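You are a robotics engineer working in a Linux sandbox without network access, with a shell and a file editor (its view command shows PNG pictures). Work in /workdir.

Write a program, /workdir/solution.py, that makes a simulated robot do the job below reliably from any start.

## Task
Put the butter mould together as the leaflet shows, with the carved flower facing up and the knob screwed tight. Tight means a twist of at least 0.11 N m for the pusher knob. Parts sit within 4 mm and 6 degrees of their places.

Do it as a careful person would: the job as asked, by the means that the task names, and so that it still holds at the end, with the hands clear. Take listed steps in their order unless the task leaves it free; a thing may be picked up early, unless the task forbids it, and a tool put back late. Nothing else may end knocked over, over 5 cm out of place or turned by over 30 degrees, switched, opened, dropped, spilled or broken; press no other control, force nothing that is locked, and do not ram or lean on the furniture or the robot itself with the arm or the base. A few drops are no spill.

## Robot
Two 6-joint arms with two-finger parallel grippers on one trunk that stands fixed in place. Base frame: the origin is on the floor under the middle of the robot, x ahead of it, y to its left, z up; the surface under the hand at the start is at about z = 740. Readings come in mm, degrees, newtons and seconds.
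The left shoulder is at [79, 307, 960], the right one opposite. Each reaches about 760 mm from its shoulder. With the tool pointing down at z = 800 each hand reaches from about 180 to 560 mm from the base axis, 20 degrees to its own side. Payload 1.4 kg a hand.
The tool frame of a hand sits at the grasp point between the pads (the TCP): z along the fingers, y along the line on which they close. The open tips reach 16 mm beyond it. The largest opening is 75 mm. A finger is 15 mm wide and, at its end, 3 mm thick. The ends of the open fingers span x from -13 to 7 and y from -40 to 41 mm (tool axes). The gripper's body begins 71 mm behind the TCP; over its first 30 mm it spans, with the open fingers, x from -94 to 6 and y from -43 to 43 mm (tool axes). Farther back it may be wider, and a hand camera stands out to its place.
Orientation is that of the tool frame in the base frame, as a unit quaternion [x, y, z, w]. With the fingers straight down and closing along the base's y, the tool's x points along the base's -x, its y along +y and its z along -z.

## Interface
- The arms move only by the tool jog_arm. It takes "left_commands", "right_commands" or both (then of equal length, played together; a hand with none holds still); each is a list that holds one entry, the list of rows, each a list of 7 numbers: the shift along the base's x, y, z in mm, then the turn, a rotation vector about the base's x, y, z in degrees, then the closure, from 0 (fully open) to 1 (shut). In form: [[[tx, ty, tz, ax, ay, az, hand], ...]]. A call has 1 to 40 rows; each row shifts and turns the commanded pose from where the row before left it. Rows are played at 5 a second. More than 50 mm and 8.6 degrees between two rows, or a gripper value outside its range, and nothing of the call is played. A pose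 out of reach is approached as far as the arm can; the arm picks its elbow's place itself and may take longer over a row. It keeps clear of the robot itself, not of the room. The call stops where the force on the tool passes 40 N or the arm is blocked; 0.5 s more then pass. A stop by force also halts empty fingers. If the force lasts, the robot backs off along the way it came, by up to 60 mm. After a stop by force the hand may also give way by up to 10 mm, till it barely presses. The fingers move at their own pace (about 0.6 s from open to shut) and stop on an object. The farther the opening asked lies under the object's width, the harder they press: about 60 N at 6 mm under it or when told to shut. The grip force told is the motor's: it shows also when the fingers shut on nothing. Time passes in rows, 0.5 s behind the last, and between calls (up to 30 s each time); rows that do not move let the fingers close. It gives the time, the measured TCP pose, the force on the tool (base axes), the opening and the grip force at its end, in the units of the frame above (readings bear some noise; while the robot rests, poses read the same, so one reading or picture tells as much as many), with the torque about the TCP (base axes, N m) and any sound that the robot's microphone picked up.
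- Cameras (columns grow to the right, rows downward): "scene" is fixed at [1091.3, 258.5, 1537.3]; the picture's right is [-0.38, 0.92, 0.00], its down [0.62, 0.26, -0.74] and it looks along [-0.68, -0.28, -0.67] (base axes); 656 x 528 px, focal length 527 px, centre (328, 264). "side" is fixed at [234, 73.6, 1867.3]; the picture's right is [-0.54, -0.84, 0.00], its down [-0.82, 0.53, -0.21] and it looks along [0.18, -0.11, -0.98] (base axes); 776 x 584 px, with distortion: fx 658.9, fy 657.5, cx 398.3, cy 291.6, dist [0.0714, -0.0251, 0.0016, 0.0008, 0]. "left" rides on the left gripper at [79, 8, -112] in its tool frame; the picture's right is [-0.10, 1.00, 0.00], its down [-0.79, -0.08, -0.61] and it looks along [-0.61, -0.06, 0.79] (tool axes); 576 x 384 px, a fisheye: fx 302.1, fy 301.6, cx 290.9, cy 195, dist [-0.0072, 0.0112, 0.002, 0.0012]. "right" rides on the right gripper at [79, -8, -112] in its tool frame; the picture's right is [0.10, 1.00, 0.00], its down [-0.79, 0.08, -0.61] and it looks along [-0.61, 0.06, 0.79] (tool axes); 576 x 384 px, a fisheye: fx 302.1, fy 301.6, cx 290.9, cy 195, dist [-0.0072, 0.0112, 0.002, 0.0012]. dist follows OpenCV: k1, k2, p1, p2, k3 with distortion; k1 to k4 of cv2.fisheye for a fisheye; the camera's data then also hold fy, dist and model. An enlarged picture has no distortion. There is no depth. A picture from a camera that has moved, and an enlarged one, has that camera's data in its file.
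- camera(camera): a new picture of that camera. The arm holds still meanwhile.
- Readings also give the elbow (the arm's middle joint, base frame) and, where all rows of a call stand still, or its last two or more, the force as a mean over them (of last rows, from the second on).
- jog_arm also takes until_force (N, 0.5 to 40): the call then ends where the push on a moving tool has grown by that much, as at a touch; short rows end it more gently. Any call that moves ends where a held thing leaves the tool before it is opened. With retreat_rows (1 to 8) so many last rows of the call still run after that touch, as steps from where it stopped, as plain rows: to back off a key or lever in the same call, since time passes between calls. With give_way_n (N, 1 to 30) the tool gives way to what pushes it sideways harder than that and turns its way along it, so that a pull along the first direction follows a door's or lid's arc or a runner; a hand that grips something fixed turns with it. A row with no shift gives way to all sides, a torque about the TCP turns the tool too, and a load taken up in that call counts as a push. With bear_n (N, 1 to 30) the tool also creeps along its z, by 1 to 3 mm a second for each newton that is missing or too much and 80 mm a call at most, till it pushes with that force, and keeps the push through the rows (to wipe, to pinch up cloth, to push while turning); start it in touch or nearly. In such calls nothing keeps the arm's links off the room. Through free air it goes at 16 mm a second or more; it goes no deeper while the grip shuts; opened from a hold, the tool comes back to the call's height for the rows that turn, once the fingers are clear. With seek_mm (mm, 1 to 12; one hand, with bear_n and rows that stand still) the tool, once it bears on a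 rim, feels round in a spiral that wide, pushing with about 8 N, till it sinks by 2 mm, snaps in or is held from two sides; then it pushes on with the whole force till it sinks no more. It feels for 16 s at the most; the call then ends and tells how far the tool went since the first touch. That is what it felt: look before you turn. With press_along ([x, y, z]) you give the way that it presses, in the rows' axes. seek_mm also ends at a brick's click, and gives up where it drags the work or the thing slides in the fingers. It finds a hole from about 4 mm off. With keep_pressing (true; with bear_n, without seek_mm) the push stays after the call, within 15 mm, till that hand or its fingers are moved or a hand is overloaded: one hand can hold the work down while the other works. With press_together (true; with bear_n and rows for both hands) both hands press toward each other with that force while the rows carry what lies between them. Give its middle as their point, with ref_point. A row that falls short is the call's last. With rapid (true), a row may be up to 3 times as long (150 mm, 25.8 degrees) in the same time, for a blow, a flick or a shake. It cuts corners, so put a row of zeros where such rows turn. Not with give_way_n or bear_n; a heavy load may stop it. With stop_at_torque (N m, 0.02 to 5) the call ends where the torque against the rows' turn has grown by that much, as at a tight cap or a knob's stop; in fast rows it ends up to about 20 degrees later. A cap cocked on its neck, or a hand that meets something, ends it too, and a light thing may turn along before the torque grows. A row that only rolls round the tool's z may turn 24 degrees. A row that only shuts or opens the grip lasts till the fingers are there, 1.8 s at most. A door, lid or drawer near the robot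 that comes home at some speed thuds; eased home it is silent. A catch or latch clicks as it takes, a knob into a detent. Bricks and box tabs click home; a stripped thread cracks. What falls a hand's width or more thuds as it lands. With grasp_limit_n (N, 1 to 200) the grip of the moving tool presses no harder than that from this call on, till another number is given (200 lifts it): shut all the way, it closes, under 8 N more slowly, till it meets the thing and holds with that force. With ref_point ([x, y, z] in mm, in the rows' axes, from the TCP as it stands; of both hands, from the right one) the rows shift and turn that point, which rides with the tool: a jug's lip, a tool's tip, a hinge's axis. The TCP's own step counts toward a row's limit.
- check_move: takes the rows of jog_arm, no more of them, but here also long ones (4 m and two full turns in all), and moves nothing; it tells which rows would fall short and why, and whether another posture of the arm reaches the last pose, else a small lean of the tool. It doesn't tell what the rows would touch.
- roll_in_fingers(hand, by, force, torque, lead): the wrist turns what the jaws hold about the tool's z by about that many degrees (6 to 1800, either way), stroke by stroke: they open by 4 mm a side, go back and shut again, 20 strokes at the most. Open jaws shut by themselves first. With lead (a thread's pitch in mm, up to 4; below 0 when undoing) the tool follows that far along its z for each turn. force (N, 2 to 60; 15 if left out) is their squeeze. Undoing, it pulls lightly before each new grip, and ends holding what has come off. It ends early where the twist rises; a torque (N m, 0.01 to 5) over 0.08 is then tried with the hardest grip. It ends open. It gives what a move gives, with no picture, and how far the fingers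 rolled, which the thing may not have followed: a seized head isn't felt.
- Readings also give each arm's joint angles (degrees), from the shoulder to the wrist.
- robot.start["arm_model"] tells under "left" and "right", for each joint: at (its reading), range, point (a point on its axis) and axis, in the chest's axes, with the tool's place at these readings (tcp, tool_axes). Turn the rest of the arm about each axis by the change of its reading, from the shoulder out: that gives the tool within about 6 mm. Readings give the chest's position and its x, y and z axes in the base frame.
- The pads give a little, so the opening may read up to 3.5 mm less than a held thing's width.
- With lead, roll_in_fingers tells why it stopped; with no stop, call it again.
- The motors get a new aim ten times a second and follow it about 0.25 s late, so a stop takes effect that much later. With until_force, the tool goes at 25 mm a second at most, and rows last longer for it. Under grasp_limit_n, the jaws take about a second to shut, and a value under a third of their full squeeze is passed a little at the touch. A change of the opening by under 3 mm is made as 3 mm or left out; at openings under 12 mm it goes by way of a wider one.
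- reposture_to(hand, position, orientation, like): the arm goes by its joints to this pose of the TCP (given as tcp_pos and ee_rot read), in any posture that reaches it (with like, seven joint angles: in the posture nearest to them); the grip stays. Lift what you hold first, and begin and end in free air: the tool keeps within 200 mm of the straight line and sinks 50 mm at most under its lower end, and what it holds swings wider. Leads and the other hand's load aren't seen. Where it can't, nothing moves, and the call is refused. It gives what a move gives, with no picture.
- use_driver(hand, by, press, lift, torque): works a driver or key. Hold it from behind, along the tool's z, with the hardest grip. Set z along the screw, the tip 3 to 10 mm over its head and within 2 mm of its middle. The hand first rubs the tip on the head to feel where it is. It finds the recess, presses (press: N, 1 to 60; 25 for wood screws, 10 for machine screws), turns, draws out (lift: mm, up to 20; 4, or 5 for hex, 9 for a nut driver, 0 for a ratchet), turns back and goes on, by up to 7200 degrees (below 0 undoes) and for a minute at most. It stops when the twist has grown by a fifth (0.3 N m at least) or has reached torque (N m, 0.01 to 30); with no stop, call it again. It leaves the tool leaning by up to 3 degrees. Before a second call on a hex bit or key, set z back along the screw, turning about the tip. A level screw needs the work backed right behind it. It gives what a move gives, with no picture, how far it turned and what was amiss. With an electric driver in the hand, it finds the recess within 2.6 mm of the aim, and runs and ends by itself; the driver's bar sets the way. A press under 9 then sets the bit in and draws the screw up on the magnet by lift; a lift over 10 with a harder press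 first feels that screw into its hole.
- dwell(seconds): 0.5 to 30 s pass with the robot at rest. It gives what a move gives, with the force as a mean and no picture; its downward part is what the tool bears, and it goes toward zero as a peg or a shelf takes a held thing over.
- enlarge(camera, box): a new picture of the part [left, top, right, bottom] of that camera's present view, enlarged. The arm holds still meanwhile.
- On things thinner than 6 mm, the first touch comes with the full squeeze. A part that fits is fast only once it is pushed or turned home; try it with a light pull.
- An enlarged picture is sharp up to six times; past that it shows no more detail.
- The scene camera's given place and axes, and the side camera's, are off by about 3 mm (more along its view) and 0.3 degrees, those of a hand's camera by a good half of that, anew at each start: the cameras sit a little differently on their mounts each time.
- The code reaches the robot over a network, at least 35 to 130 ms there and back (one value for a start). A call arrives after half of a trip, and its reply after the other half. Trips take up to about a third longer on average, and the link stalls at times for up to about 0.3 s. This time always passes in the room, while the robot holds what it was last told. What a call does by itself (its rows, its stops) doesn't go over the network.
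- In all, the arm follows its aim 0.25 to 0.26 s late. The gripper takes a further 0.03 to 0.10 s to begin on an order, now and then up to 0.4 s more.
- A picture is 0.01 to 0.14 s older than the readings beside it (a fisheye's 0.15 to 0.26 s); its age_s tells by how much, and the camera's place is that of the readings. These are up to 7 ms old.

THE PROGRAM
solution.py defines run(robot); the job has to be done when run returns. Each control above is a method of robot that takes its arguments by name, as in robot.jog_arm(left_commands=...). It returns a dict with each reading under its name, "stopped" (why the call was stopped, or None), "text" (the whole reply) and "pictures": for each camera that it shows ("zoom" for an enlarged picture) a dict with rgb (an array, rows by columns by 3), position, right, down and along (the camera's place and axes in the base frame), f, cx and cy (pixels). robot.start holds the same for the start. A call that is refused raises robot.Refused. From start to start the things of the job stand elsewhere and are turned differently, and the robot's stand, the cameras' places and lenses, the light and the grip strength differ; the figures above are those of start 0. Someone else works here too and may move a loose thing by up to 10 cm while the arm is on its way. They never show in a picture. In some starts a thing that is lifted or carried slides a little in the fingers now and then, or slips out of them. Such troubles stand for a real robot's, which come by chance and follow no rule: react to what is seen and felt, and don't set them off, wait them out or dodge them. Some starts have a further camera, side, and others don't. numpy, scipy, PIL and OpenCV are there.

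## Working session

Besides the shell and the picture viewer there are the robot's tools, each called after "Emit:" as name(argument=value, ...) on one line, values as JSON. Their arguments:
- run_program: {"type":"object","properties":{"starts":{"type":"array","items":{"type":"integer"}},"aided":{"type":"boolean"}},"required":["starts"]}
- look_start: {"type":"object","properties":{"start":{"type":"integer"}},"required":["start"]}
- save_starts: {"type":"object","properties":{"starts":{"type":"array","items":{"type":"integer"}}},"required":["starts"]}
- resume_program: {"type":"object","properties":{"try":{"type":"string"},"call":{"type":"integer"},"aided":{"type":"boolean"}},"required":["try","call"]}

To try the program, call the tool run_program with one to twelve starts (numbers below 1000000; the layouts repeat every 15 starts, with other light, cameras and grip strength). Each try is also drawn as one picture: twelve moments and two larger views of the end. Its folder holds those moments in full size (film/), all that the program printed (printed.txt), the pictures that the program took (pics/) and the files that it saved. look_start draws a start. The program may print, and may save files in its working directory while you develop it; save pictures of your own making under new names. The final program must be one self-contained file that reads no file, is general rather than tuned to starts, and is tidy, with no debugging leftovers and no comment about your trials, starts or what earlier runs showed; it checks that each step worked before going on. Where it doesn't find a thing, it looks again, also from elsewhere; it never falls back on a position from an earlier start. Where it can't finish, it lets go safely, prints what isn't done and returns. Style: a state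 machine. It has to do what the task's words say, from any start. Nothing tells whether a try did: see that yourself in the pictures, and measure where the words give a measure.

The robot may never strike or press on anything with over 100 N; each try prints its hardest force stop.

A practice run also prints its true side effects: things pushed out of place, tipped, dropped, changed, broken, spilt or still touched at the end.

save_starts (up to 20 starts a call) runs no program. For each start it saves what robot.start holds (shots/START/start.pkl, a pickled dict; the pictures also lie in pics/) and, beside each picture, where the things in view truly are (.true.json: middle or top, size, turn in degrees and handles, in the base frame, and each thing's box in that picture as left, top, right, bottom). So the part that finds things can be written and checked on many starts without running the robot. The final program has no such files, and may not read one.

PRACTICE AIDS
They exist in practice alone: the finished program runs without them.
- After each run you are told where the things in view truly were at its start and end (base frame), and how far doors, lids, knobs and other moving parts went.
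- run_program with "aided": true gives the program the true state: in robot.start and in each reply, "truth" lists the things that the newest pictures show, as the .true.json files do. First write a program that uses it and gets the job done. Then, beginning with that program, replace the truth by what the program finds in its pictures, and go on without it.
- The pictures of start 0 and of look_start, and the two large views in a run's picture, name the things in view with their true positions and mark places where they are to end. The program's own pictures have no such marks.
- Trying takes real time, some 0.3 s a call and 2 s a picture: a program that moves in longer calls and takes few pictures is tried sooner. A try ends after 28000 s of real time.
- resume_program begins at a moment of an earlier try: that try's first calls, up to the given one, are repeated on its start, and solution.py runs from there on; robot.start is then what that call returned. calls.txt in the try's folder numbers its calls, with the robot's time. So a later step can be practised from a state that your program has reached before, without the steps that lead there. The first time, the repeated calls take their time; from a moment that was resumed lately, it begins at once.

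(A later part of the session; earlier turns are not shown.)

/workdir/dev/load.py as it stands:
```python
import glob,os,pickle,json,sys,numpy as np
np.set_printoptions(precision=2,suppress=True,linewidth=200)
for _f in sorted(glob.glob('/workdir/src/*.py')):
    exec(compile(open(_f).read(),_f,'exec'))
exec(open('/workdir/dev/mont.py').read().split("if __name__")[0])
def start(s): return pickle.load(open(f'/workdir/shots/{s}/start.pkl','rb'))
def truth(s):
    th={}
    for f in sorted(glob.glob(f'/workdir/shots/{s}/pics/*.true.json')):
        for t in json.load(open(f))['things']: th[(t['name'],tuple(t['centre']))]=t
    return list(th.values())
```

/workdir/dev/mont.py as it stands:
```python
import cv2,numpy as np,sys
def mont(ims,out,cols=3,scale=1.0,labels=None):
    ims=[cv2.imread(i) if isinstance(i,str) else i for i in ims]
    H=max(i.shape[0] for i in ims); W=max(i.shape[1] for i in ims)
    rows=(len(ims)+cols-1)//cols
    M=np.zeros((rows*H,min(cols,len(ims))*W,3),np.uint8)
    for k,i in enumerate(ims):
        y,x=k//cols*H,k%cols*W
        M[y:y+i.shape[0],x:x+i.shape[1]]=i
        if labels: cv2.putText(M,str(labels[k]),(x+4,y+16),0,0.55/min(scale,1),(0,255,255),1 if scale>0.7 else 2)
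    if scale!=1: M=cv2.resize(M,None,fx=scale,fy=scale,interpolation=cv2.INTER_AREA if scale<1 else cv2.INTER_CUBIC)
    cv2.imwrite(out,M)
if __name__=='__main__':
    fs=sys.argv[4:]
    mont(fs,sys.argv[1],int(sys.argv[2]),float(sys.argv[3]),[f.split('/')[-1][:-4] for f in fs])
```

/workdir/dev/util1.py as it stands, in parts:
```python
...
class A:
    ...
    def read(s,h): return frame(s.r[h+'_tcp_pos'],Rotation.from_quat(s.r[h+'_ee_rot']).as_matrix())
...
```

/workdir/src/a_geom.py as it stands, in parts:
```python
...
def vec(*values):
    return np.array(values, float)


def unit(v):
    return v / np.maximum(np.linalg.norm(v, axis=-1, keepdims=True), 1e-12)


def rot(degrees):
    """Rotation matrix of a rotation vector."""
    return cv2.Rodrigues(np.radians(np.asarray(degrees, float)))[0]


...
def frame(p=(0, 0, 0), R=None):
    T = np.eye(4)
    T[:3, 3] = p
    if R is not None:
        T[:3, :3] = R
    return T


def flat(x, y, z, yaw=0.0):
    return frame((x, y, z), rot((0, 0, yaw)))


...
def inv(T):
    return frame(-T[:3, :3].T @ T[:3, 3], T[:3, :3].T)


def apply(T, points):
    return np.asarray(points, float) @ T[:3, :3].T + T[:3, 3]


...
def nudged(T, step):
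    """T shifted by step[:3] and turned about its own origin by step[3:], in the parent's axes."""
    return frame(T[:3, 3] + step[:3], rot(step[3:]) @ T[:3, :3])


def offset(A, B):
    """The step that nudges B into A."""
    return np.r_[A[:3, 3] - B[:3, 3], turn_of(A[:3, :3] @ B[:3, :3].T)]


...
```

View /workdir/tmp/a.png

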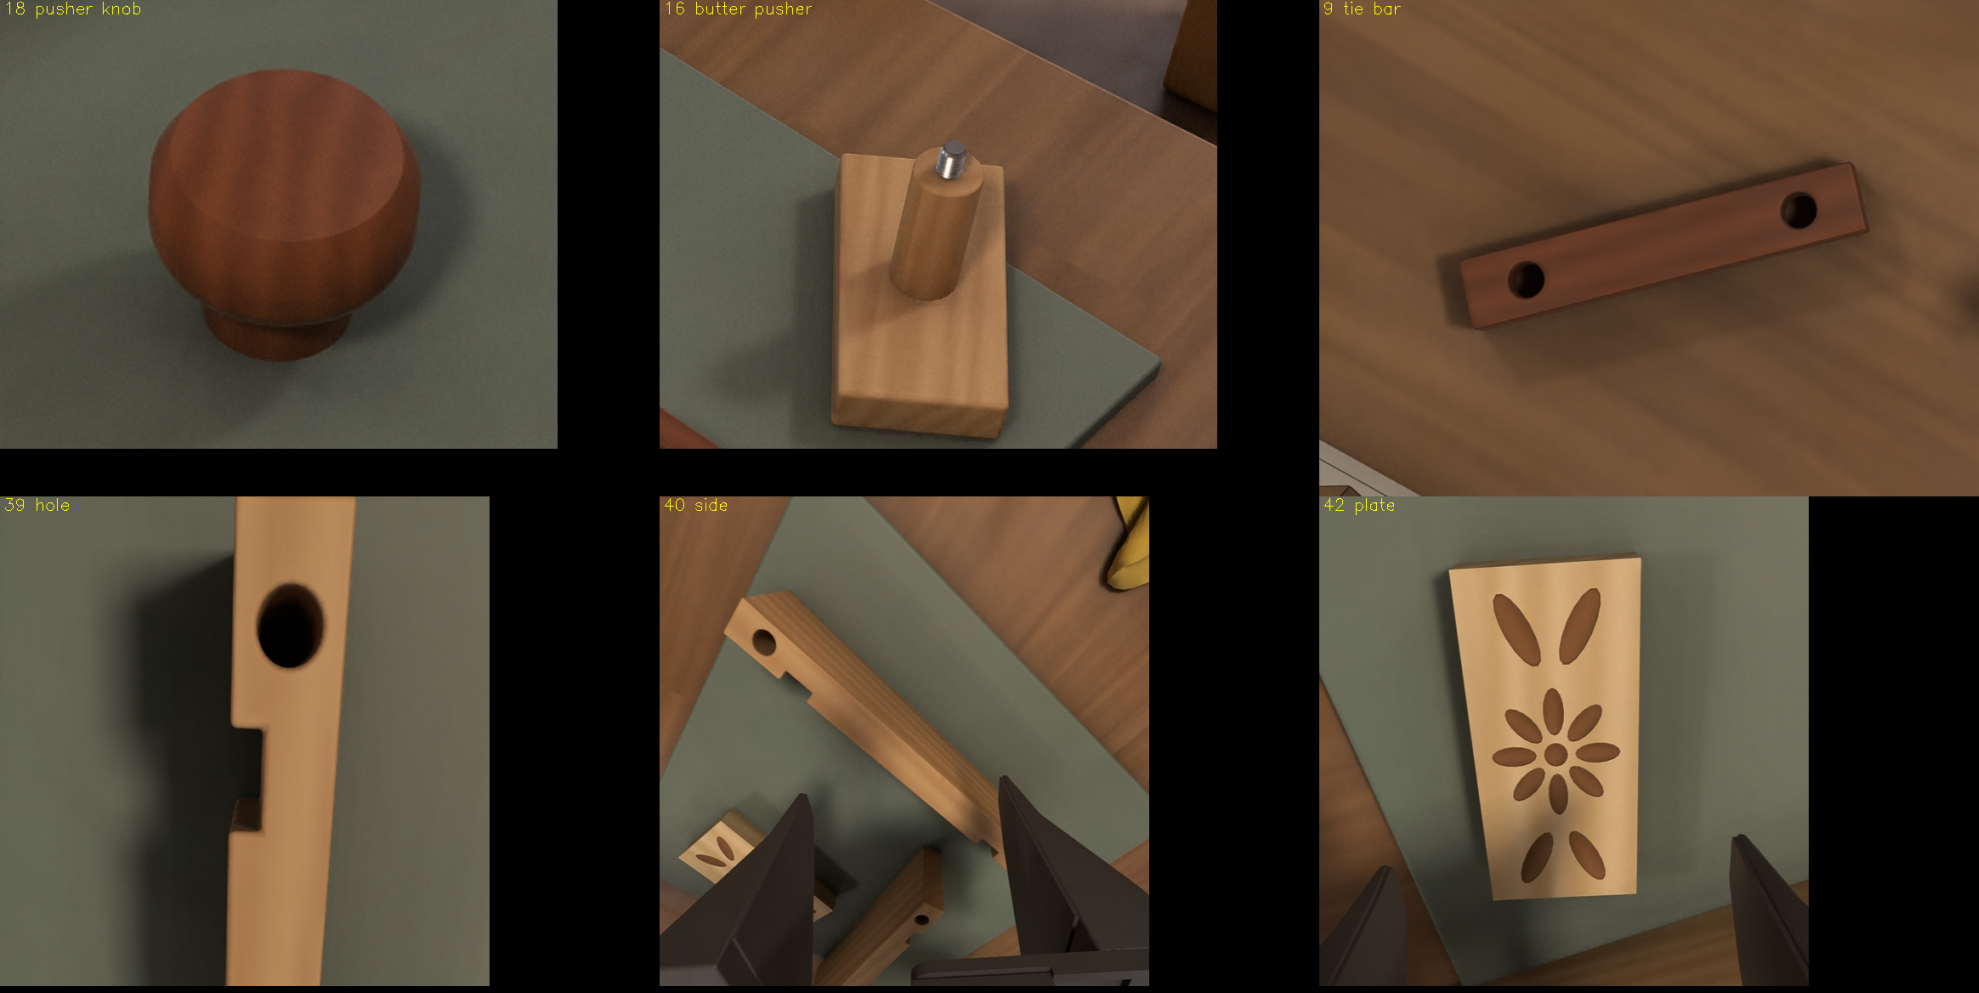

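```bash
cd /workdir; cat > src/c_shapes.py <<'EOF'


# ---------------------------------------------------------------- shapes

UP = vec(0, 0, 1)


class Solid:
    """A convex body."""

    def __init__(self, corners):
        self.corners = np.asarray(corners, float)
        planes = ConvexHull(self.corners).equations
        self.planes = planes[np.unique(planes.round(3), axis=0, return_index=True)[1]]
        self.middle = (self.corners.min(0) + self.corners.max(0)) / 2
        self.radius = np.linalg.norm(self.corners - self.middle, axis=1).max()

    def blocks(self, eye, points):
        """Which of the points this body hides from the eye."""
        rays = points - eye
        share = np.clip(rays @ (self.middle - eye) / (rays * rays).sum(1), 0, 1)
        near = np.flatnonzero(np.linalg.norm(eye + rays * share[:, None] - self.middle, axis=1) < self.radius)
        hidden = np.zeros(len(points), bool)
        if len(near):
            start = self.planes[:, :3] @ eye + self.planes[:, 3]
            rate = rays[near] @ self.planes[:, :3].T
            t = -start / np.where(np.abs(rate) < 1e-9, 1e-9, rate)
            enter = np.where(rate < 0, t, 0).max(1)
            leave = np.where(rate < 0, 1, t).min(1)
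            hidden[near] = np.maximum(enter, 0) < np.minimum(leave, 1)
        return hidden

    def distance(self, points):
        """A lower bound of each point's distance, below 0 inside."""
        return (points @ self.planes[:, :3].T + self.planes[:, 3]).max(1)


def block(xs, ys, zs):
    return Solid([(x, y, z) for x in xs for y in ys for z in zs])


def compass(count):
    angles = np.arange(count) * 2 * np.pi / count
    return np.c_[np.cos(angles), np.sin(angles), np.zeros(count)]


class Shape:
    """What a thing looks like (edges, outlines of turned parts, face colours) and the room it takes."""

    PITCH = 3.0

    def __init__(self, wood):
        self.wood = wood
        self.edges = np.zeros((0, 14))      # point, tangent, the two faces' normals, rounding, weight
        self.turned = np.zeros((0, 7))      # axis x, axis y, radius, z, outward and upward normal, weight
        self.skin = np.zeros((0, 6))        # point, normal
        self.solids = []

    def _edge(self, points, tangents, first, second, rounding, weight):
        columns = [np.broadcast_to(c, (len(points), 3)) for c in (points, tangents, first, second)]
        self.edges = np.vstack([self.edges, np.c_[tuple(columns + [np.tile((rounding, weight), (len(points), 1))])]])

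    def line(self, a, b, first, second, rounding=0.0, weight=1.0):
        length = np.linalg.norm(b - a)
        margin = min(1.0 + rounding, length / 2) / length
        shares = np.linspace(margin, 1 - margin, max(2, round(length / self.PITCH)))
        self._edge(a + shares[:, None] * (b - a), unit(b - a), first, second, rounding, weight)

    def ring(self, centre, radii, normal=UP, yaw=0.0, count=16, weight=1.0):
        """An ellipse on a level face: a hole's mouth or a carving."""
        c, R = compass(count), rot((0, 0, yaw))
        tangents = unit(np.c_[-c[:, 1] * radii[0], c[:, 0] * radii[1], c[:, 2]]) @ R.T
        self._edge(centre + (c * (*radii, 0)) @ R.T, tangents, normal, normal, 0.0, weight)

    def prism(self, outline, height, rounding=0.0):
        """Edges of an upright prism with an anticlockwise outline."""
        corners = np.c_[np.array(outline, float), np.zeros(len(outline))]
        normals = np.cross(unit(np.roll(corners, -1, 0) - corners), UP)
        for k, (a, n) in enumerate(zip(corners, normals)):
            b, before = corners[(k + 1) % len(corners)], normals[k - 1]
            self.line(a + height * UP, b + height * UP, UP, n, rounding)
            self.line(a, b, -UP, n, rounding, 0.5)
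            if np.cross(before, n)[2] > 0:
                self.line(a, a + height * UP, before, n, rounding)

    def slab(self, length, width, height, rounding=0.0):
        x, y = length / 2, width / 2
        self.prism([(-x, -y), (x, -y), (x, y), (-x, y)], height, rounding)
        self.filled((-x, x), (-y, y), (0, height))

    def filled(self, xs, ys, zs):
        self.solids.append(block(xs, ys, zs))
        spans = np.array([xs, ys, zs], float)
        ticks = [np.linspace(lo + 2, hi - 2, max(2, round((hi - lo) / 9))) for lo, hi in spans]
        for axis in range(3):
            for end in (0, 1):
                grid = [spans[axis, end:end + 1] if k == axis else ticks[k] for k in range(3)]
                points = np.stack(np.meshgrid(*grid), -1).reshape(-1, 3)
                normals = np.tile(np.eye(3)[axis] * (2 * end - 1), (len(points), 1))
                self.skin = np.vstack([self.skin, np.c_[points, normals]])

    def lathe(self, x, y, profile, rims=(), weight=1.0, wooden=True):
        """A convex turned body. profile: (radius, z) going up; rims: where it has a sharp edge."""
        profile = np.array(profile, float)
        steps = np.diff(profile, axis=0)
        normals = unit(np.c_[steps[:, 1], -steps[:, 0]])
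        for start, step, normal in zip(profile, steps, normals):
            count = max(1, round(np.linalg.norm(step) / self.PITCH))
            for share in (np.arange(count) + 0.5) / count:
                self.turned = np.vstack([self.turned, (x, y, *(start + share * step), *normal, weight)])
        normals = np.vstack([(0, -1), normals, (0, 1)])
        for k in rims:
            radius, z = profile[k]
            c = compass(max(14, round(2.5 * radius)))
            faces = [c * normals[j, 0] + UP * normals[j, 1] for j in (k, k + 1)]
            self._edge((x, y, z) + radius * c, np.cross(UP, c), *faces, 0.0, weight * (1.0 if k else 0.5))
        c = compass(12)
        self.solids.append(Solid(np.vstack([(x, y, z) + radius * c for radius, z in profile])))
        if wooden:
            for (radius, z), (out, up) in zip((profile[1:] + profile[:-1]) / 2, normals[1:-1]):
                self.skin = np.vstack([self.skin, np.c_[(x, y, z) + radius * c, c * out + UP * up]])
            self.skin = np.vstack([self.skin, np.c_[(x, y, profile[-1, 1]) + 0.7 * profile[-1, 0] * c, 0 * c + UP]])

    def contour(self, eye):
        """The edge points that face the eye: places, tangents, weights and places just off the surface."""
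        e = self.edges
        place, tangent, first, second = e[:, 0:3], e[:, 3:6], e[:, 6:9], e[:, 9:12]
        sight = unit(eye - place)
        a, b = (first * sight).sum(1), (second * sight).sum(1)
        between = unit(first + second)
        grazing = unit(np.cross(tangent, sight))
        grazing *= np.sign((grazing * between).sum(1))[:, None]
        crease = np.minimum(a, b) > 0
        facing = np.where(crease[:, None], between, grazing)
        place = place + e[:, 12:13] * (facing - first - second)
        weight = e[:, 13] * np.where(crease & (e[:, 12] > 0), 0.3, 1.0)
        weight = weight * (np.linalg.norm(np.cross(tangent, sight), axis=1) > 0.15)
        seen = (np.maximum(a, b) > 0.02) & (weight > 0)
        found = [(place[seen], tangent[seen], weight[seen], (e[:, 0:3] + 0.3 * between)[seen])]
        t = self.turned
        if len(t):
            away = eye[:2] - t[:, :2]
            cosine = (t[:, 4] * t[:, 2] - t[:, 5] * (eye[2] - t[:, 3])) / (t[:, 4] * np.hypot(*away.T) + 1e-9)
            ok = np.abs(cosine) < 0.97
            t, bearing, swing = t[ok], np.arctan2(away[ok, 1], away[ok, 0]), np.arccos(cosine[ok])
            for angle in (bearing - swing, bearing + swing):
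                out = np.c_[np.cos(angle), np.sin(angle), 0 * angle]
                place = t[:, [0, 1, 3]] + t[:, 2:3] * out
                normal = out * t[:, 4:5] + UP * t[:, 5:6]
                found.append((place, unit(np.cross(normal, eye - place)), t[:, 6], place + 0.3 * normal))
        return [np.concatenate(column) for column in zip(*found)]
EOF
cat > src/e_fit.py <<'EOF'


# ---------------------------------------------------------------- fitting shapes to pictures

class Node:
    """An uncertain pose in its parent's frame (the base frame if there is none), with or without a shape."""

    def __init__(self, local, doubt, parent=None, shape=None):
        self.parent, self.shape = parent, shape
        self.assume(local, doubt)

    def assume(self, local, doubt):
        """Start afresh from this pose. doubt: six standard deviations, or a covariance."""
        doubt = np.asarray(doubt, float)
        self.local = self.mean = local
        self.cov = self.prior = np.diag(doubt ** 2) if doubt.ndim == 1 else doubt

    def keep(self, drift=(0,) * 6):
        """Make the fitted pose the expectation for the next fit."""
        self.assume(self.local, self.cov + np.diag(np.square(drift)))

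    def revert(self):
        self.local, self.cov = self.mean, self.prior

    @property
    def pose(self):
        return self.parent.pose @ self.local if self.parent else self.local

    def lineage(self):
        return [self] + (self.parent.lineage() if self.parent else [])

    def leverage(self, points, directions):
        """How far points of this node move along the directions for each of its six steps."""
        axes = self.parent.pose[:3, :3] if self.parent else np.eye(3)
        return np.c_[directions @ axes, np.radians(np.cross(points - self.pose[:3, 3], directions)) @ axes]


def sample(image, uv):
    """Bilinear samples of an image at an array of pixel places."""
    grid = uv.astype(np.float32).reshape(len(uv), -1, 2)
    values = cv2.remap(image, grid, None, cv2.INTER_LINEAR, borderMode=cv2.BORDER_REPLICATE)
    return values.reshape(uv.shape[:-1] + image.shape[2:])


class View:
    """A picture without distortion, and the node of the camera that took it."""

    def __init__(self, picture, camera, blinds=()):
        self.rgb = np.ascontiguousarray(picture['rgb'][..., :3]).astype(np.float32)
        self.f, self.centre = picture['f'], vec(picture['cx'], picture['cy']) - 0.5
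        self.size = vec(self.rgb.shape[1], self.rgb.shape[0])
        self.camera = camera
        self.blinds = list(blinds)          # (node, solid) pairs of the robot that hide things
        self._tensors = {}

    def project(self, points):
        x = apply(inv(self.camera.pose), points)
        depth = np.maximum(x[..., 2:], 1.0)
        return x[..., :2] / depth * self.f + self.centre, depth[..., 0]

    def ray(self, uv):
        return unit(np.append((uv - self.centre) / self.f, 1.0)) @ self.camera.pose[:3, :3].T

    def inside(self, uv, margin=3):
        return ((uv > margin) & (uv < self.size - 1 - margin)).all(-1)

    def tensor(self, blur):
        """Colour structure tensor (xx, xy, yy), and the local brightness."""
        if blur not in self._tensors:
            smooth = cv2.GaussianBlur(self.rgb, (0, 0), blur)
            gx, gy = (cv2.Sobel(smooth, cv2.CV_32F, *order, scale=1 / 8) for order in ((1, 0), (0, 1)))
            light = cv2.GaussianBlur(smooth.mean(2), (0, 0), 2 * blur)
            self._tensors[blur] = cv2.merge([(gx * gx).sum(2), (gx * gy).sum(2), (gy * gy).sum(2), light])
        return self._tensors[blur]

    def strength(self, uv, normals, blur):
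        """Edge strength across the normals at these places (points x places x 2); about 1 at a faint edge."""
        xx, xy, yy, light = np.moveaxis(sample(self.tensor(blur), uv), -1, 0)
        nx, ny = normals[:, :1], normals[:, 1:]
        across = np.maximum(xx * nx * nx + 2 * xy * nx * ny + yy * ny * ny, 0)
        along = np.maximum(xx + yy - across, 0)
        return np.maximum(np.sqrt(across) - np.sqrt(along), 0) * np.hypot(blur, 1.2) / (1.2 + 0.035 * light)

    def hidden(self, points, others):
        eye = self.camera.pose[:3, 3]
        mask = np.zeros(len(points), bool)
        for node, solids in [(n, n.shape.solids) for n in others] + self.blinds:
            back = inv(node.pose)
            own_eye, own_points = apply(back, eye), apply(back, points)
            for solid in solids:
                mask |= solid.blocks(own_eye, own_points)
        return mask


class Trace:
    """The visible edge points of one node in one view."""

    def __init__(self, view, node, others=()):
        self.view, self.node = view, node
        T = node.pose
        places, tangents, weights, probes = node.shape.contour(apply(inv(T), view.camera.pose[:3, 3]))
        uv, depth = view.project(apply(T, places))
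        ok = view.inside(uv) & (depth > 20)
        ok[ok] = ~view.hidden(apply(T, probes[ok]), {node, *others})
        self.places, self.weights, self.uv = places[ok], weights[ok], uv[ok]
        along = unit(view.project(apply(T, (places + 0.2 * tangents)[ok]))[0] - self.uv)
        self.normals = np.c_[along[:, 1], -along[:, 0]]
        self.scale = view.f / depth[ok]     # pixels per mm

    def __len__(self):
        return len(self.places)

    def scan(self, reach, blur):
        """List the edges in the picture within reach pixels of each point."""
        step = max(0.5, blur / 2)
        offsets = np.arange(-np.ceil(reach / step) - 1, np.ceil(reach / step) + 2) * step
        line = self.uv[:, None] + offsets[:, None] * self.normals[:, None]
        aside = np.c_[-self.normals[:, 1], self.normals[:, 0]] * np.clip(0.4 * self.scale, 0.5, 2.0)[:, None]
        s = sum(self.view.strength(line + k * aside[:, None], self.normals, blur) for k in (-1, 0, 1)) / 3
        left, mid, right = s[:, :-2], s[:, 1:-1], s[:, 2:]
        peak = (mid > left) & (mid >= right)
        bend = np.where(peak, left + right - 2 * mid, -1.0)
        self.found = offsets[1:-1] + step * np.where(peak, 0.5 * (left - right) / np.minimum(bend, -1e-9), 0)
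        self.merit = np.where(peak, mid ** 2 / (mid ** 2 + 1.0), 0) * (mid > 0.4)

    def match(self, spread):
        """Each point's distance to its likeliest edge in pixels, and the trust in that edge."""
        moved = ((self.view.project(apply(self.node.pose, self.places))[0] - self.uv) * self.normals).sum(1)
        gaps = self.found - moved[:, None]
        odds = self.merit * np.exp(-0.5 * (gaps / spread) ** 2)
        rows, best = np.arange(len(gaps)), odds.argmax(1)
        return gaps[rows, best], odds[rows, best] / (odds.sum(1) + 0.25)

    def slopes(self):
        """Pixels across the edge for each step of each node that matters."""
        points = apply(self.node.pose, self.places)
        camera = self.view.camera.pose
        x = apply(inv(camera), points)
        pull = np.c_[self.normals, -(self.normals * x[:, :2]).sum(1) / x[:, 2]] * (self.view.f / x[:, 2:])
        pull = pull @ camera[:3, :3].T
        own, seer = self.node.lineage(), self.view.camera.lineage()
        return ([(n, n.leverage(points, pull)) for n in own if n not in seer]
                + [(n, -n.leverage(points, pull)) for n in seer if n not in own])

    def support(self):
        """The share of the points that lie on an edge of the picture."""
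        if len(self) < 8:
            return 0.0
        slack = np.maximum(1.0, 0.3 * self.scale)[:, None]
        self.scan(3 * slack.max(), 1.0)
        hits = (self.merit * np.exp(-0.5 * (self.found / slack) ** 2)).max(1)
        return float((hits * self.weights).sum() / self.weights.sum())


def fit(pairs, free, others=(), reaches=(4.0, 2.0, 1.0, 0.6)):
    """Move the free nodes till the shapes' edges lie on the pictures' edges.

    pairs: (view, node) to match; others: nodes that may hide them; reaches: mm to search in each round.
    """
    slots = {node: slice(6 * k, 6 * k + 6) for k, node in enumerate(free)}
    others = set(others)
    total = None
    for reach in reaches:
        traces = [t for t in (Trace(view, node, others) for view, node in pairs) if len(t) >= 6]
        spreads = [max(0.9, reach * np.median(t.scale)) for t in traces]
        for trace, spread in zip(traces, spreads):
            trace.scan(2.5 * spread, 1.0 if spread < 5 else 2.0)
        for narrowing in (1.0, 0.85, 0.7):
            total, push = np.zeros((6 * len(free),) * 2), np.zeros(6 * len(free))
            for node, slot in slots.items():
                total[slot, slot] = np.linalg.inv(node.prior)
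                push[slot] = total[slot, slot] @ offset(node.mean, node.local)
            for trace, spread in zip(traces, spreads):
                gaps, trust = trace.match(spread * narrowing)
                noise = 4.0 * (0.25 ** 2 + (0.12 * trace.scale) ** 2 + (0.3 * spread) ** 2)
                weights = trust * trace.weights / noise
                J = np.zeros((len(trace), len(push)))
                for node, slope in trace.slopes():
                    if node in slots:
                        J[:, slots[node]] = slope
                total += J.T @ (J * weights[:, None])
                push += J.T @ (gaps * weights)
            step = np.linalg.solve(total, push)
            for node, slot in slots.items():
                node.local = nudged(node.local, step[slot])
    cov = np.linalg.inv(total)
    for node, slot in slots.items():
        node.cov = cov[slot, slot]


def seek(view, nodes, reach, others=(), twists=(0.0,), zooms=(1.0,)):
    """Slide the nodes' joint outline over the picture by up to reach pixels.

    Returns the best few matches as (score, pixel of the outline's middle, its shift, twist, zoom).
    """
    traces = [Trace(view, node, others) for node in nodes]
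    uv, normals, weights = (np.concatenate([getattr(t, name) for t in traces]) for name in ('uv', 'normals', 'weights'))
    if len(uv) < 12:
        return []
    every = max(1, len(uv) // 220)
    uv, normals, weights = uv[::every], normals[::every], weights[::every]
    middle = uv.mean(0)
    cell = max(2, int(np.ceil(reach / 22)))
    cells = int(np.ceil(reach / cell))
    xx, xy, yy, light = cv2.split(view.tensor(1.0))
    size = np.sqrt(np.sqrt((xx - yy) ** 2 + 4 * xy ** 2)) * np.hypot(1.0, 1.2) / (1.2 + 0.035 * light)
    merit = size ** 2 / (size ** 2 + 1.5)
    heading = 0.5 * np.arctan2(2 * xy, xx - yy)
    bins, pad = 12, cells + 2
    layers = []
    for k in range(bins):
        layer = merit * np.maximum(np.cos(2 * (heading - k * np.pi / bins)), 0) ** 4
        layer = cv2.dilate(layer.astype(np.float32), np.ones((cell + 1, cell + 1), np.uint8))[::cell, ::cell]
        layers.append(np.pad(cv2.GaussianBlur(layer, (0, 0), 0.6), 2 * pad))
    windows = np.lib.stride_tricks.sliding_window_view(np.array(layers), (2 * cells + 1,) * 2, axis=(1, 2))
    matches = []
    for twist in twists:
        turn = rot((0, 0, twist))[:2, :2]
        kinds = np.round((np.arctan2(normals[:, 1], normals[:, 0]) + np.radians(twist)) * bins / np.pi).astype(int) % bins
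        for zoom in zooms:
            corner = np.round(((uv - middle) @ turn.T * zoom + middle) / cell).astype(int) + 2 * pad - cells
            corner = np.clip(corner, 0, np.array(windows.shape[2:0:-1]) - 1)
            scores = np.tensordot(weights, windows[kinds, corner[:, 1], corner[:, 0]], 1) / weights.sum()
            for _ in range(3):
                row, column = np.unravel_index(scores.argmax(), scores.shape)
                matches.append((float(scores[row, column]), middle, (vec(column, row) - cells) * cell, twist, zoom))
                scores[max(row - 2, 0):row + 3, max(column - 2, 0):column + 3] = 0
    best = []
    for match in sorted(matches, key=lambda m: -m[0]):
        if all(np.linalg.norm(match[2] - other[2]) > 2.5 * cell for other in best):
            best.append(match)
    return best[:3]


def slid(view, nodes, match):
    """The motion in the base frame that moves the nodes' outline as the match says."""
    _, middle, shift, twist, zoom = match
    eye = view.camera.pose[:3, 3]
    old, new = view.ray(middle), view.ray(middle + shift)
    distance = np.mean([(node.pose[:3, 3] - eye) @ old for node in nodes])
    R = rot(np.degrees(np.cross(old, new))) @ rot(old * twist)
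    return frame(eye + new * distance * (1 / zoom - 1), R) @ frame(-eye)
EOF
cat > dev/shapes0.py <<'EOF'
P0=dict(
 base=dict(h=18,r=1.8,px=80,py=36,pr=4,tr=2.5,ph=101,ch=3,gx=35,gr=4,gtr=2.5,gh=27,gch=3,W=120),
 side=dict(r=0.6,px=80,hr=4.75,g0=55,g1=68,gd=5.5,W=16,H=60),
 end=dict(r=1.5,W=12,H=60),
 tie=dict(r=0.5,px=36,hr=4.75,W=18,H=14),
 plate=dict(r=0.0,W=53,H=18,cr=3.3,pd=12.5,pa=6.5,pb=3.2,lx=38,ly=9,la=11,lb=4.2,lang=22),
 pusher=dict(r=1.5,W=53,H=14,sr=11,sh=62,ur=4,uh=72,utr=3),
 knob=dict(r0=12,z1=12,r1=10,z2=12.5,r2=14,z3=18,r3=19.5,z4=24,r4=21,z5=30,r5=20.5,r6=18,H=36),
)
def make(kind,p):
    class O: pass
    o=O(); o.__dict__.update(p); p=o
    s=Shape('light')
    if kind=='base':
        s.slab(200,p.W,p.h,p.r)
        for x in(-1,1):
            for y in(-1,1): s.lathe(x*p.px,y*p.py,[(p.pr,p.h),(p.pr,p.ph-p.ch),(p.tr,p.ph)],(0,2))
            s.lathe(x*p.gx,0,[(p.gr,p.h),(p.gr,p.gh-p.gch),(p.gtr,p.gh)],(0,2))
    if kind=='side':
        y=p.W/2; g=y-p.gd
        s.prism([(-94,-y),(94,-y),(94,y),(p.g1,y),(p.g1,g),(p.g0,g),(p.g0,y),(-p.g0,y),(-p.g0,g),(-p.g1,g),(-p.g1,y),(-94,y)],p.H,p.r)
        s.filled((-94,94),(-y,g),(0,p.H))
        for xs in((-94,-p.g1),(-p.g0,p.g0),(p.g1,94)): s.filled(xs,(g,y),(0,p.H))
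        for x in(-1,1): s.ring(vec(x*p.px,0,p.H),(p.hr,p.hr))
    if kind=='end': s.slab(65,p.W,p.H,p.r)
    if kind=='tie':
        s.slab(104,p.W,p.H,p.r)
        for x in(-1,1): s.ring(vec(x*p.px,0,p.H),(p.hr,p.hr))
    if kind=='plate':
        s.slab(107,p.W,p.H,p.r); s.ring(vec(0,0,p.H),(p.cr,p.cr),count=8)
        for k in range(8): s.ring(vec(0,0,p.H)+p.pd*compass(8)[k],(p.pa,p.pb),yaw=45*k,count=10)
        for x in(-1,1):
            for y in(-1,1): s.ring(vec(x*p.lx,y*p.ly,p.H),(p.la,p.lb),yaw=x*y*p.lang,count=14)
    if kind=='pusher':
        s.slab(107,p.W,p.H,p.r); s.lathe(0,0,[(p.sr,p.H),(p.sr,p.sh)],(0,1)); s.lathe(0,0,[(p.ur,p.sh),(p.ur,p.uh-1),(p.utr,p.uh)],(0,2))
    if kind=='knob':
        s.lathe(0,0,[(p.r0,0),(p.r1,p.z1)],(0,))
        s.lathe(0,0,[(p.r2,p.z2),(p.r3,p.z3),(p.r4,p.z4),(p.r5,p.z5),(p.r6,p.H)],(0,1,2,3,4))
    return s
KIND={'butter mould base':'base','carved flower plate':'plate','grooved side board':'side','end board':'end','tie bar':'tie','butter pusher':'pusher','pusher knob':'knob'}
def true_pose(t):
    k=KIND[t['name']]
    return flat(t['centre'][0],t['centre'][1],t['centre'][2]-t['size'][2]/2,t['yaw']+(90 if k in('end','tie') else 0))
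def campose(p): 
    u,_,vt=np.linalg.svd(np.c_[p['right'],p['down'],p['along']]); return frame(p['position'],u@vt)
def draw(view,nodes,others=(),up=1):
    im=np.clip(view.rgb[...,::-1]*1.3,0,255).astype(np.uint8).copy()
    if up!=1: im=cv2.resize(im,None,fx=up,fy=up,interpolation=cv2.INTER_CUBIC)
    for n in nodes:
        t=Trace(view,n,others)
        if len(t)<2: continue
        t.scan(4,1.0); hit=(t.merit*np.exp(-0.5*(t.found/np.maximum(1,0.3*t.scale)[:,None])**2)).max(1)
        for uv,h in zip(t.uv,hit):
            cv2.circle(im,tuple(np.round(((uv+0.5)*up-0.5)*16).astype(int)),16,(0,255,0) if h>0.35 else (255,0,255),-1,cv2.LINE_AA,4)
    return im
def lock(view,node,reach=40):
    best=None; T0=node.local
    for m in seek(view,[node],reach,twists=(-4,-2,0,2,4),zooms=(0.96,1,1.04)):
        node.local=T0
        node.assume(slid(view,[node],m)@T0,[15,15,15,5,5,5])
        fit([(view,node)],[node]); s=Trace(view,node).support()
        if best is None or s>best[0]: best=(s,node.local)
    if best: node.local=best[1]
    return best[0] if best else 0
EOF
cat > tmp/k.py <<'EOF'
exec(open('dev/load.py').read()); exec(open('dev/shapes0.py').read())
import time
log=pickle.load(open('runs/005_start1/log.pkl','rb'))
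Z=[e for e in log if e[0]=='zoom']; th=log[0][1]['truth']
ims=[]
for i in(0,1,3,11,10,6,9,16,18):
    t=th[i//2]; k=KIND[t['name']]
    v=View(Z[i][3],Node(campose(Z[i][3]),[1]*6)); n=Node(true_pose(t),[1]*6,shape=make(k,P0[k]))
    t0=time.time(); s=lock(v,n,12*v.f/1100); print(i,k,round(s,2),offset(n.local,true_pose(t)),np.sqrt(np.diag(n.cov)),time.time()-t0)
    ims.append(draw(v,[n])[:560,:700])
mont(ims,'tmp/a.png',3,0.9)
EOF
python3 tmp/k.py
```

```text
0 base 0.77 [ 2.53 -2.37 -3.85 -0.18 -0.27 -0.44] [0.13 0.22 0.37 0.06 0.05 0.04] 0.2625586986541748
1 base 0.78 [-2.13  4.1   0.62  0.07 -0.03 -0.36] [0.12 0.1  0.44 0.06 0.06 0.03] 0.2946641445159912
3 plate 0.71 [-0.98  3.97  4.45  0.71 -0.35 -0.09] [0.27 0.51 1.34 1.6  0.63 0.08] 0.23479151725769043
11 side 0.83 [-1.14  3.83 -0.63  0.38 -0.15 -0.62] [0.1  0.34 1.57 0.38 0.11 0.04] 0.21741223335266113
10 side 0.88 [ 4.75 -3.48 -4.99  0.04 -0.27 -0.73] [0.49 0.3  0.87 0.17 0.13 0.1 ] 0.18810558319091797
6 end 0.74 [  6.53 -10.06 -14.91  -0.77  -0.74   0.02] [1.34 2.3  3.33 0.28 0.34 0.37] 0.14955401420593262
9 tie 0.88 [-2.07  3.19 -2.15  0.68  0.47 -0.05] [0.56 0.8  2.87 2.86 2.66 0.31] 0.16419601440429688
16 pusher 0.76 [ 2.94 -5.94 -7.76 -0.87 -0.52 -0.06] [0.53 1.28 1.33 0.14 0.11 0.11] 0.15084576606750488
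18 knob 0.44 [ 1.07 -1.92 -4.01 -0.46 -0.47  3.33] [1.37 2.02 2.55 0.47 0.46 4.95] 0.14938569068908691
```

View /workdir/tmp/a.png

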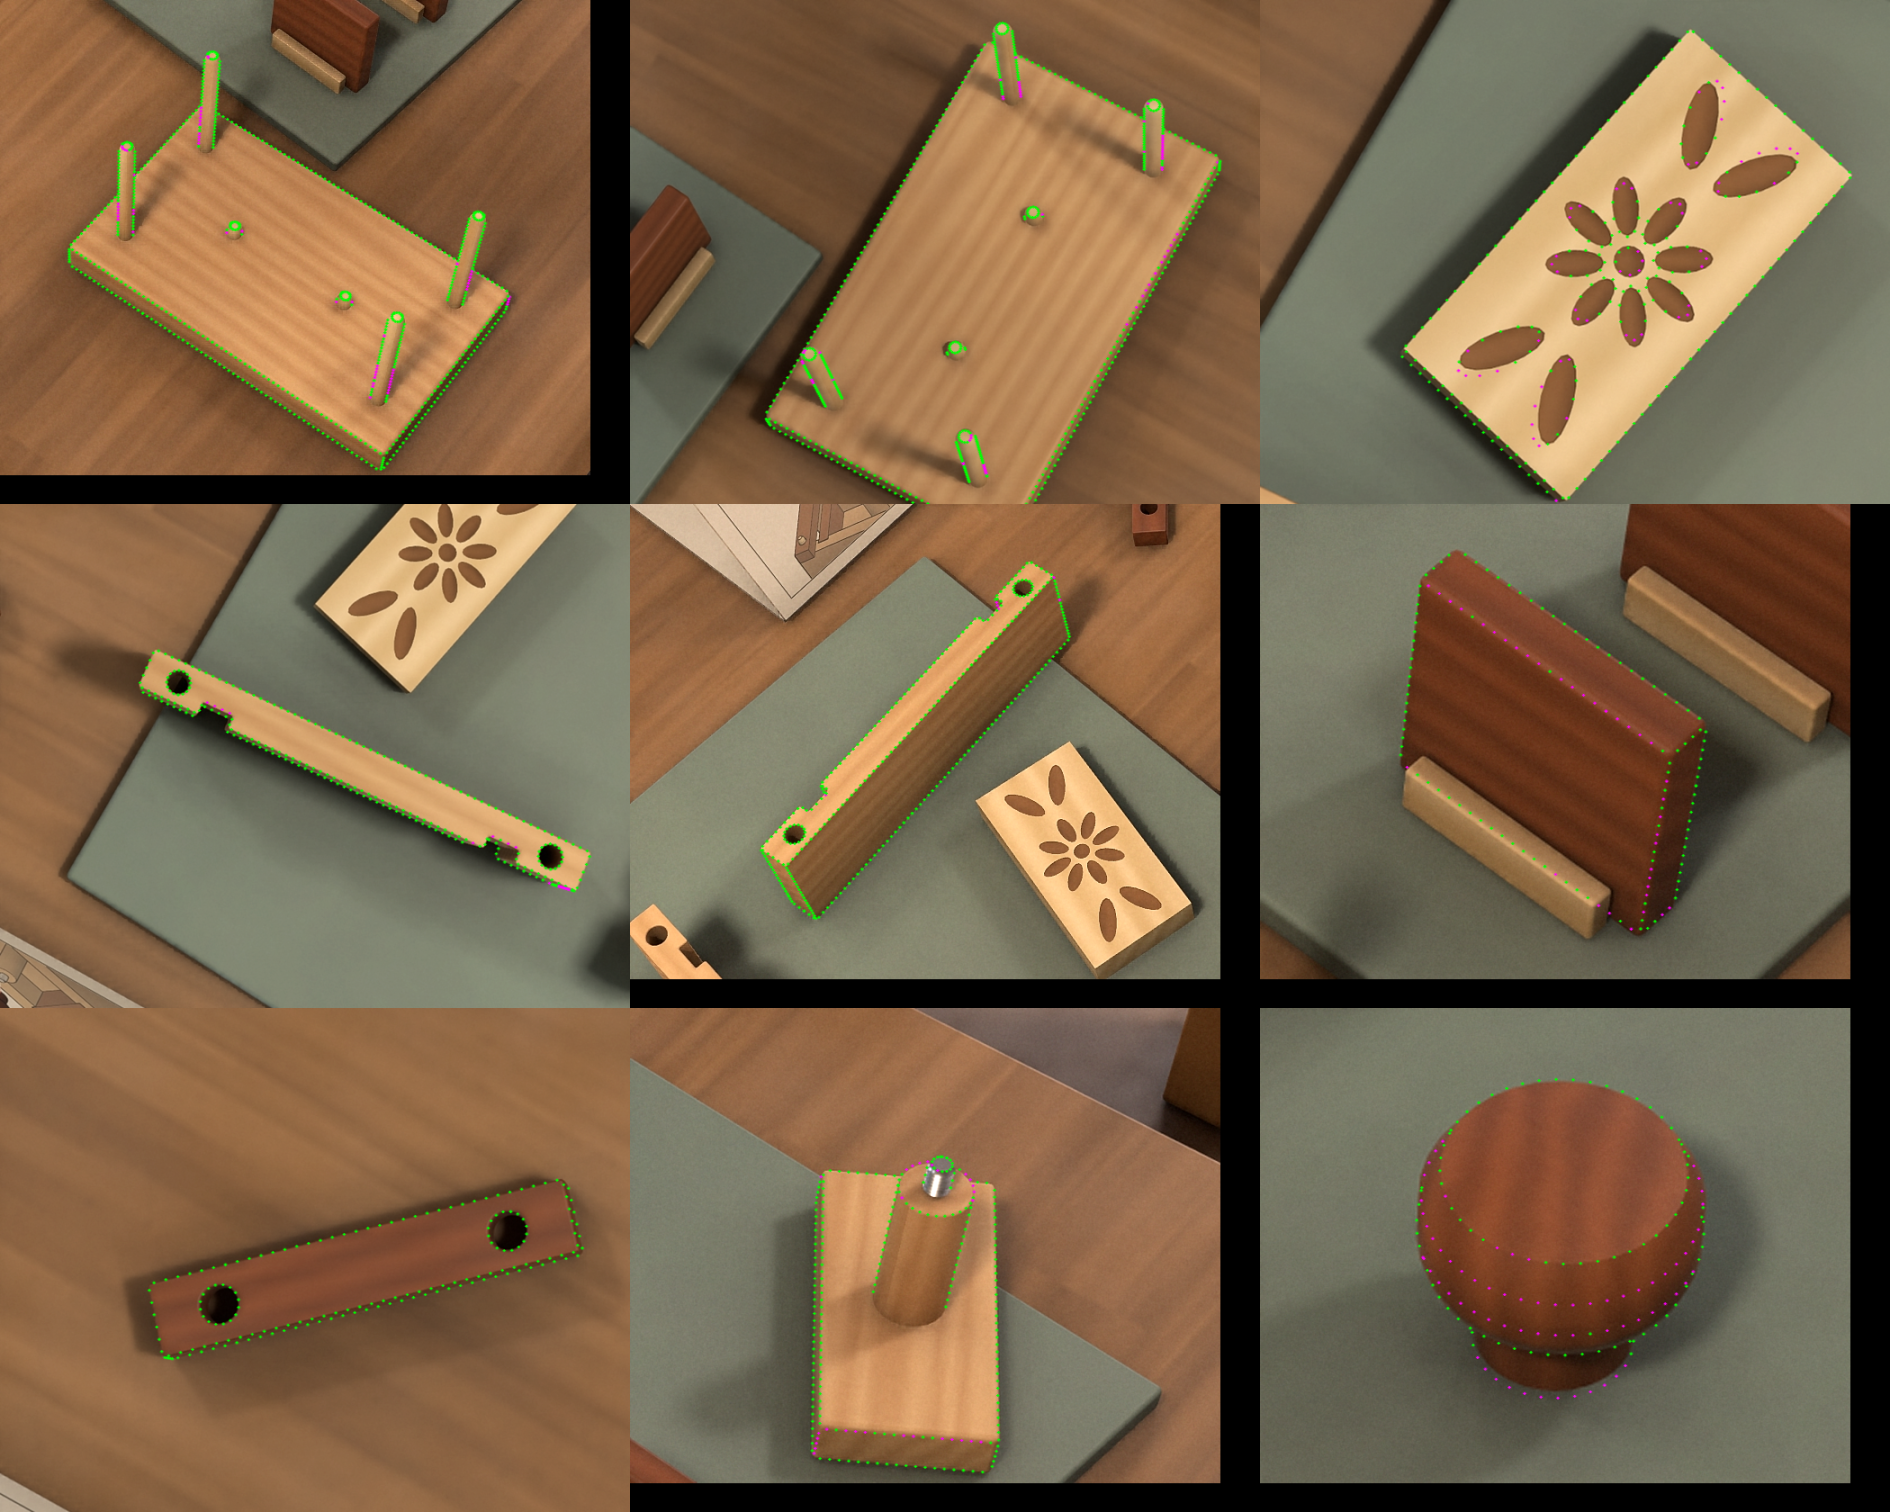

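```bash
cd /workdir; cat > dev/parfit.py <<'EOF'
from scipy.spatial import cKDTree
def parfit(kind,p,items,names,rounds=(1.5,1.0,0.7,0.5,0.4,0.3,0.3),sd=2.0):
    """items: (view,node,others)"""
    p=dict(p); p0=dict(p)
    for reach in rounds:
        sh=make(kind,p); alts=[make(kind,{**p,k:p[k]+0.02}) for k in names]
        H=np.eye(len(names))/sd**2; g=np.array([p0[k]-p[k] for k in names])/sd**2; back=[]
        for v,n,oth in items:
            n.shape=sh; t=Trace(v,n,oth); spread=max(0.9,reach*np.median(t.scale)); t.scan(2.5*spread,1.0)
            gaps,trust=t.match(spread); w=trust*t.weights/(4*(0.25**2+(0.12*t.scale)**2))
            Jp=t.slopes()[0][1]; eye=apply(inv(n.pose),v.camera.pose[:3,3]); Js=[]
            for a in alts:
                pl=a.contour(eye)[0]; d,i=cKDTree(pl).query(t.places)
                Js.append(np.where(d<0.1,((v.project(apply(n.pose,pl[i]))[0]-t.uv)*t.normals).sum(1)/0.02,0))
            Js=np.array(Js).T
            A=np.linalg.inv(Jp.T@(Jp*w[:,None])+np.eye(6)/100); B=Jp.T@(Js*w[:,None]); b=Jp.T@(gaps*w)
            H+=Js.T@(Js*w[:,None])-B.T@A@B; g+=Js.T@(gaps*w)-B.T@A@b; back.append((n,A,B,b))
        d=np.linalg.solve(H,g)
        for k,x in zip(names,d): p[k]+=x
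        for n,A,B,b in back: n.local=nudged(n.local,A@(b-B@d))
    sh=make(kind,p)
    for v,n,o in items: n.shape=sh
    print(kind,' '.join(f'{k}={p[k]:.2f}({s:.2f})' for k,s in zip(names,np.sqrt(np.diag(np.linalg.inv(H))))),[round(Trace(v,n,o).support(),2) for v,n,o in items])
    return p
EOF
cat > tmp/k.py <<'EOF'
exec(open('dev/load.py').read()); exec(open('dev/shapes0.py').read()); exec(open('dev/parfit.py').read())
log=pickle.load(open('runs/005_start1/log.pkl','rb'))
Z=[e for e in log if e[0]=='zoom']; th=log[0][1]['truth']
P0['plate'].update(lx=36.5,ly=9.5,lang=25,pd=13.5); P0['side'].update(gd=4.8); P0['knob'].update(r0=11,r1=10)
sets=dict(base=[(0,0),(1,0)]+[(i,-1) for i in [24,25,28]+list(range(44,63))],plate=[(2,1),(3,1),(42,1),(43,1)],side=[(4,2),(5,2),(10,5),(11,5),(37,2),(38,2),(40,2),(41,2)],end=[(6,3),(7,3),(12,6),(13,6),(29,3),(30,3)],tie=[(8,4),(9,4),(14,7),(15,7),(36,7)],pusher=[(16,8),(17,8),(31,8),(32,8),(33,8)])
cal=[]
for k,l in sets.items():
    items=[]
    for i,j in l:
        T=true_pose(th[j]) if j>=0 else flat(422,-126,740,1)
        v=View(Z[i][3],Node(campose(Z[i][3]),[1]*6)); n=Node(T,[1]*6,shape=make(k,P0[k]))
        s=lock(v,n,12*v.f/1100 if v.f>2000 and i<20 else 0.12*v.f)
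        if s>0.4: items.append((v,n,()));v.i=i
        else: print('skip',k,i,s)
    parfit(k,P0[k],items,[a for a in P0[k]])
    for v,n,o in items:
        if v.i>23:
            true=flat(422,-126,740,1) if k=='base' else true_pose(th[dict(l)[v.i]])
            C=true@inv(n.pose)@v.camera.pose; e=Z[v.i]; h=e[1]
            Tr=frame(e[4][h+'_tcp_pos'],Rotation.from_quat(e[4][h+'_ee_rot']).as_matrix())
            mount=inv(frame(log[0][1][h+'_tcp_pos'],Rotation.from_quat(log[0][1][h+'_ee_rot']).as_matrix()))@campose(log[0][1]['pictures'][h])
            if k in('base','side'):
                print('  ',v.i,h,np.array(e[4][h+'_joint angles'])[[0,1,3,4,5,6]].round(0),offset(C@inv(mount),v.camera.pose@inv(mount)).round(1))
                if k=='base': cal.append((v.camera.pose@inv(mount),C@inv(mount)))
pickle.dump(cal,open('tmp/cal.pkl','wb'))
EOF
python3 tmp/k.py
```

```text
skip base 24 0.29468014068557524
base h=18.00(0.09) r=-0.46(0.09) px=80.40(0.02) py=36.19(0.01) pr=4.02(0.01) tr=2.62(0.01) ph=100.85(0.11) ch=1.40(0.22) gx=35.22(0.03) gr=4.37(0.04) gtr=2.53(0.02) gh=26.21(0.11) gch=3.00(2.00) W=119.72(0.03) [0.73, 0.78, 0.66, 0.73, 0.7, 0.72, 0.74, 0.65, 0.66, 0.65, 0.63, 0.71, 0.58, 0.62, 0.71, 0.72, 0.66, 0.57, 0.71, 0.67, 0.71, 0.71, 0.66]
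   25 right [25. 27. 95. 59. 90. 25.] [-1.7 -2.5 -0.3 -1.9  1.3 -0.2]
   28 right [ 37.  18. 103.  60.  90. -52.] [ 1.6 -9.2  0.5 -2.2  0.9 -0.5]
   44 right [ 25.  10. 110.  53. 102.  78.] [-1.1 -1.8 -2.9 -1.7  1.2 -0.3]
   45 right [ 25.  24.  90.  56.  88. -46.] [-1.3 -7.4 -0.1 -2.   1.6 -0.6]
   46 right [ 28.  27.  81.  75.  91. -78.] [ 2.  -6.7  1.6 -1.9  1.  -0.5]
   47 right [ 29.   5. 110.  55.  98. -59.] [-0.4 -7.6  0.4 -2.   1.5 -0.4]
   48 right [ 19.  25.  91.  66.  85. -23.] [-1.2 -4.1  2.1 -1.7  1.4 -0.2]
   49 right [ 40.  10. 105.  54. 103.  97.] [ 0.8 -3.8 -4.4 -2.2  0.8 -0.3]
   50 right [31. 22. 87. 54. 81. 23.] [-2.3 -3.6 -4.6 -2.3  1.1 -0.4]
   51 right [31. 25. 74. 82. 98. -7.] [-0.9 -4.3  0.5 -1.9  1.  -0.7]
   52 right [ 30.  15. 105.  64.  85. -27.] [-0.4 -5.8  0.9 -2.2  0.9 -0.3]
   53 right [29. 31. 68. 73. 82. 45.] [ 0.  -3.4 -2.9 -2.4  1.4 -0.5]
   54 right [  27.   25.   87.   60.   87. -101.] [ 0.8 -6.2 -2.2 -2.   1.4 -0.4]
   55 right [ 19.  23.  93.  47.  87. -41.] [-2.9 -4.5 -1.9 -1.5  1.9 -0.3]
   56 right [24. 18. 81. 72. 97. 88.] [-0.3 -1.3 -2.8 -1.8  1.3 -0.5]
   57 right [ 36.  20.  99.  64.  96. -36.] [ 0.7 -7.2  2.1 -2.2  0.9 -0.3]
   58 right [ 22.  20.  82.  58.  77. -56.] [-2.3 -6.7 -3.7 -1.8  1.9 -0.8]
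   59 right [ 26.  -3. 108.  64.  95. -28.] [-3.  -4.4 -0.6 -1.9  1.4 -0.4]
   60 right [16. 28. 73. 72. 81. -1.] [-2.7 -2.   0.1 -1.4  1.5 -0.1]
   61 right [ 34.  23.  92.  74.  76. -57.] [ 2.9 -8.1  0.8 -2.3  0.8 -0.3]
   62 right [41. 13. 92. 57. 93. 19.] [-0.7 -6.  -5.6 -2.6  0.9 -0.5]
plate r=-0.07(0.20) W=53.14(0.06) H=17.92(0.26) cr=3.74(0.06) pd=13.49(0.03) pa=7.08(0.04) pb=3.18(0.03) lx=36.96(0.06) ly=9.00(0.03) la=10.96(0.05) lb=3.95(0.03) lang=27.96(0.24) [0.96, 0.99, 0.98, 0.97]
side r=0.25(0.14) px=80.12(0.06) hr=4.52(0.02) g0=54.85(0.05) g1=68.33(0.07) gd=4.99(0.05) W=15.92(0.05) H=60.20(0.37) [0.9, 0.87, 0.92, 0.9, 0.87, 0.93, 0.71, 0.69]
   37 left [ 0. 25. 81. 74. 90.  0.] [ 2.3 -1.1  3.4 -0.3  2.4  2.3]
   38 left [-0. 50. 61. 69. 90.  0.] [ 1.7 -0.   0.8 -1.8  2.3  2.2]
   40 left [  4.  46.  68.  66.  90. -46.] [-0.7  0.1  0.   0.   2.9  2.5]
   41 left [-4. 46. 68. 66. 90. 45.] [ 2.5  0.1  0.3 -0.6  2.6  2.2]
end r=0.63(0.29) W=11.48(0.13) H=58.93(0.60) [0.75, 0.87, 0.83, 0.85, 0.82, 0.82]
tie r=0.21(0.21) px=36.17(0.06) hr=4.60(0.03) W=17.82(0.09) H=13.63(0.16) [0.88, 0.92, 0.94, 0.95, 0.89]
pusher r=1.07(0.23) W=53.06(0.06) H=14.31(0.18) sr=10.88(0.02) sh=60.89(0.23) ur=4.08(0.06) uh=71.42(0.25) utr=3.06(0.04) [0.85, 0.84, 0.78, 0.81, 0.74]
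```

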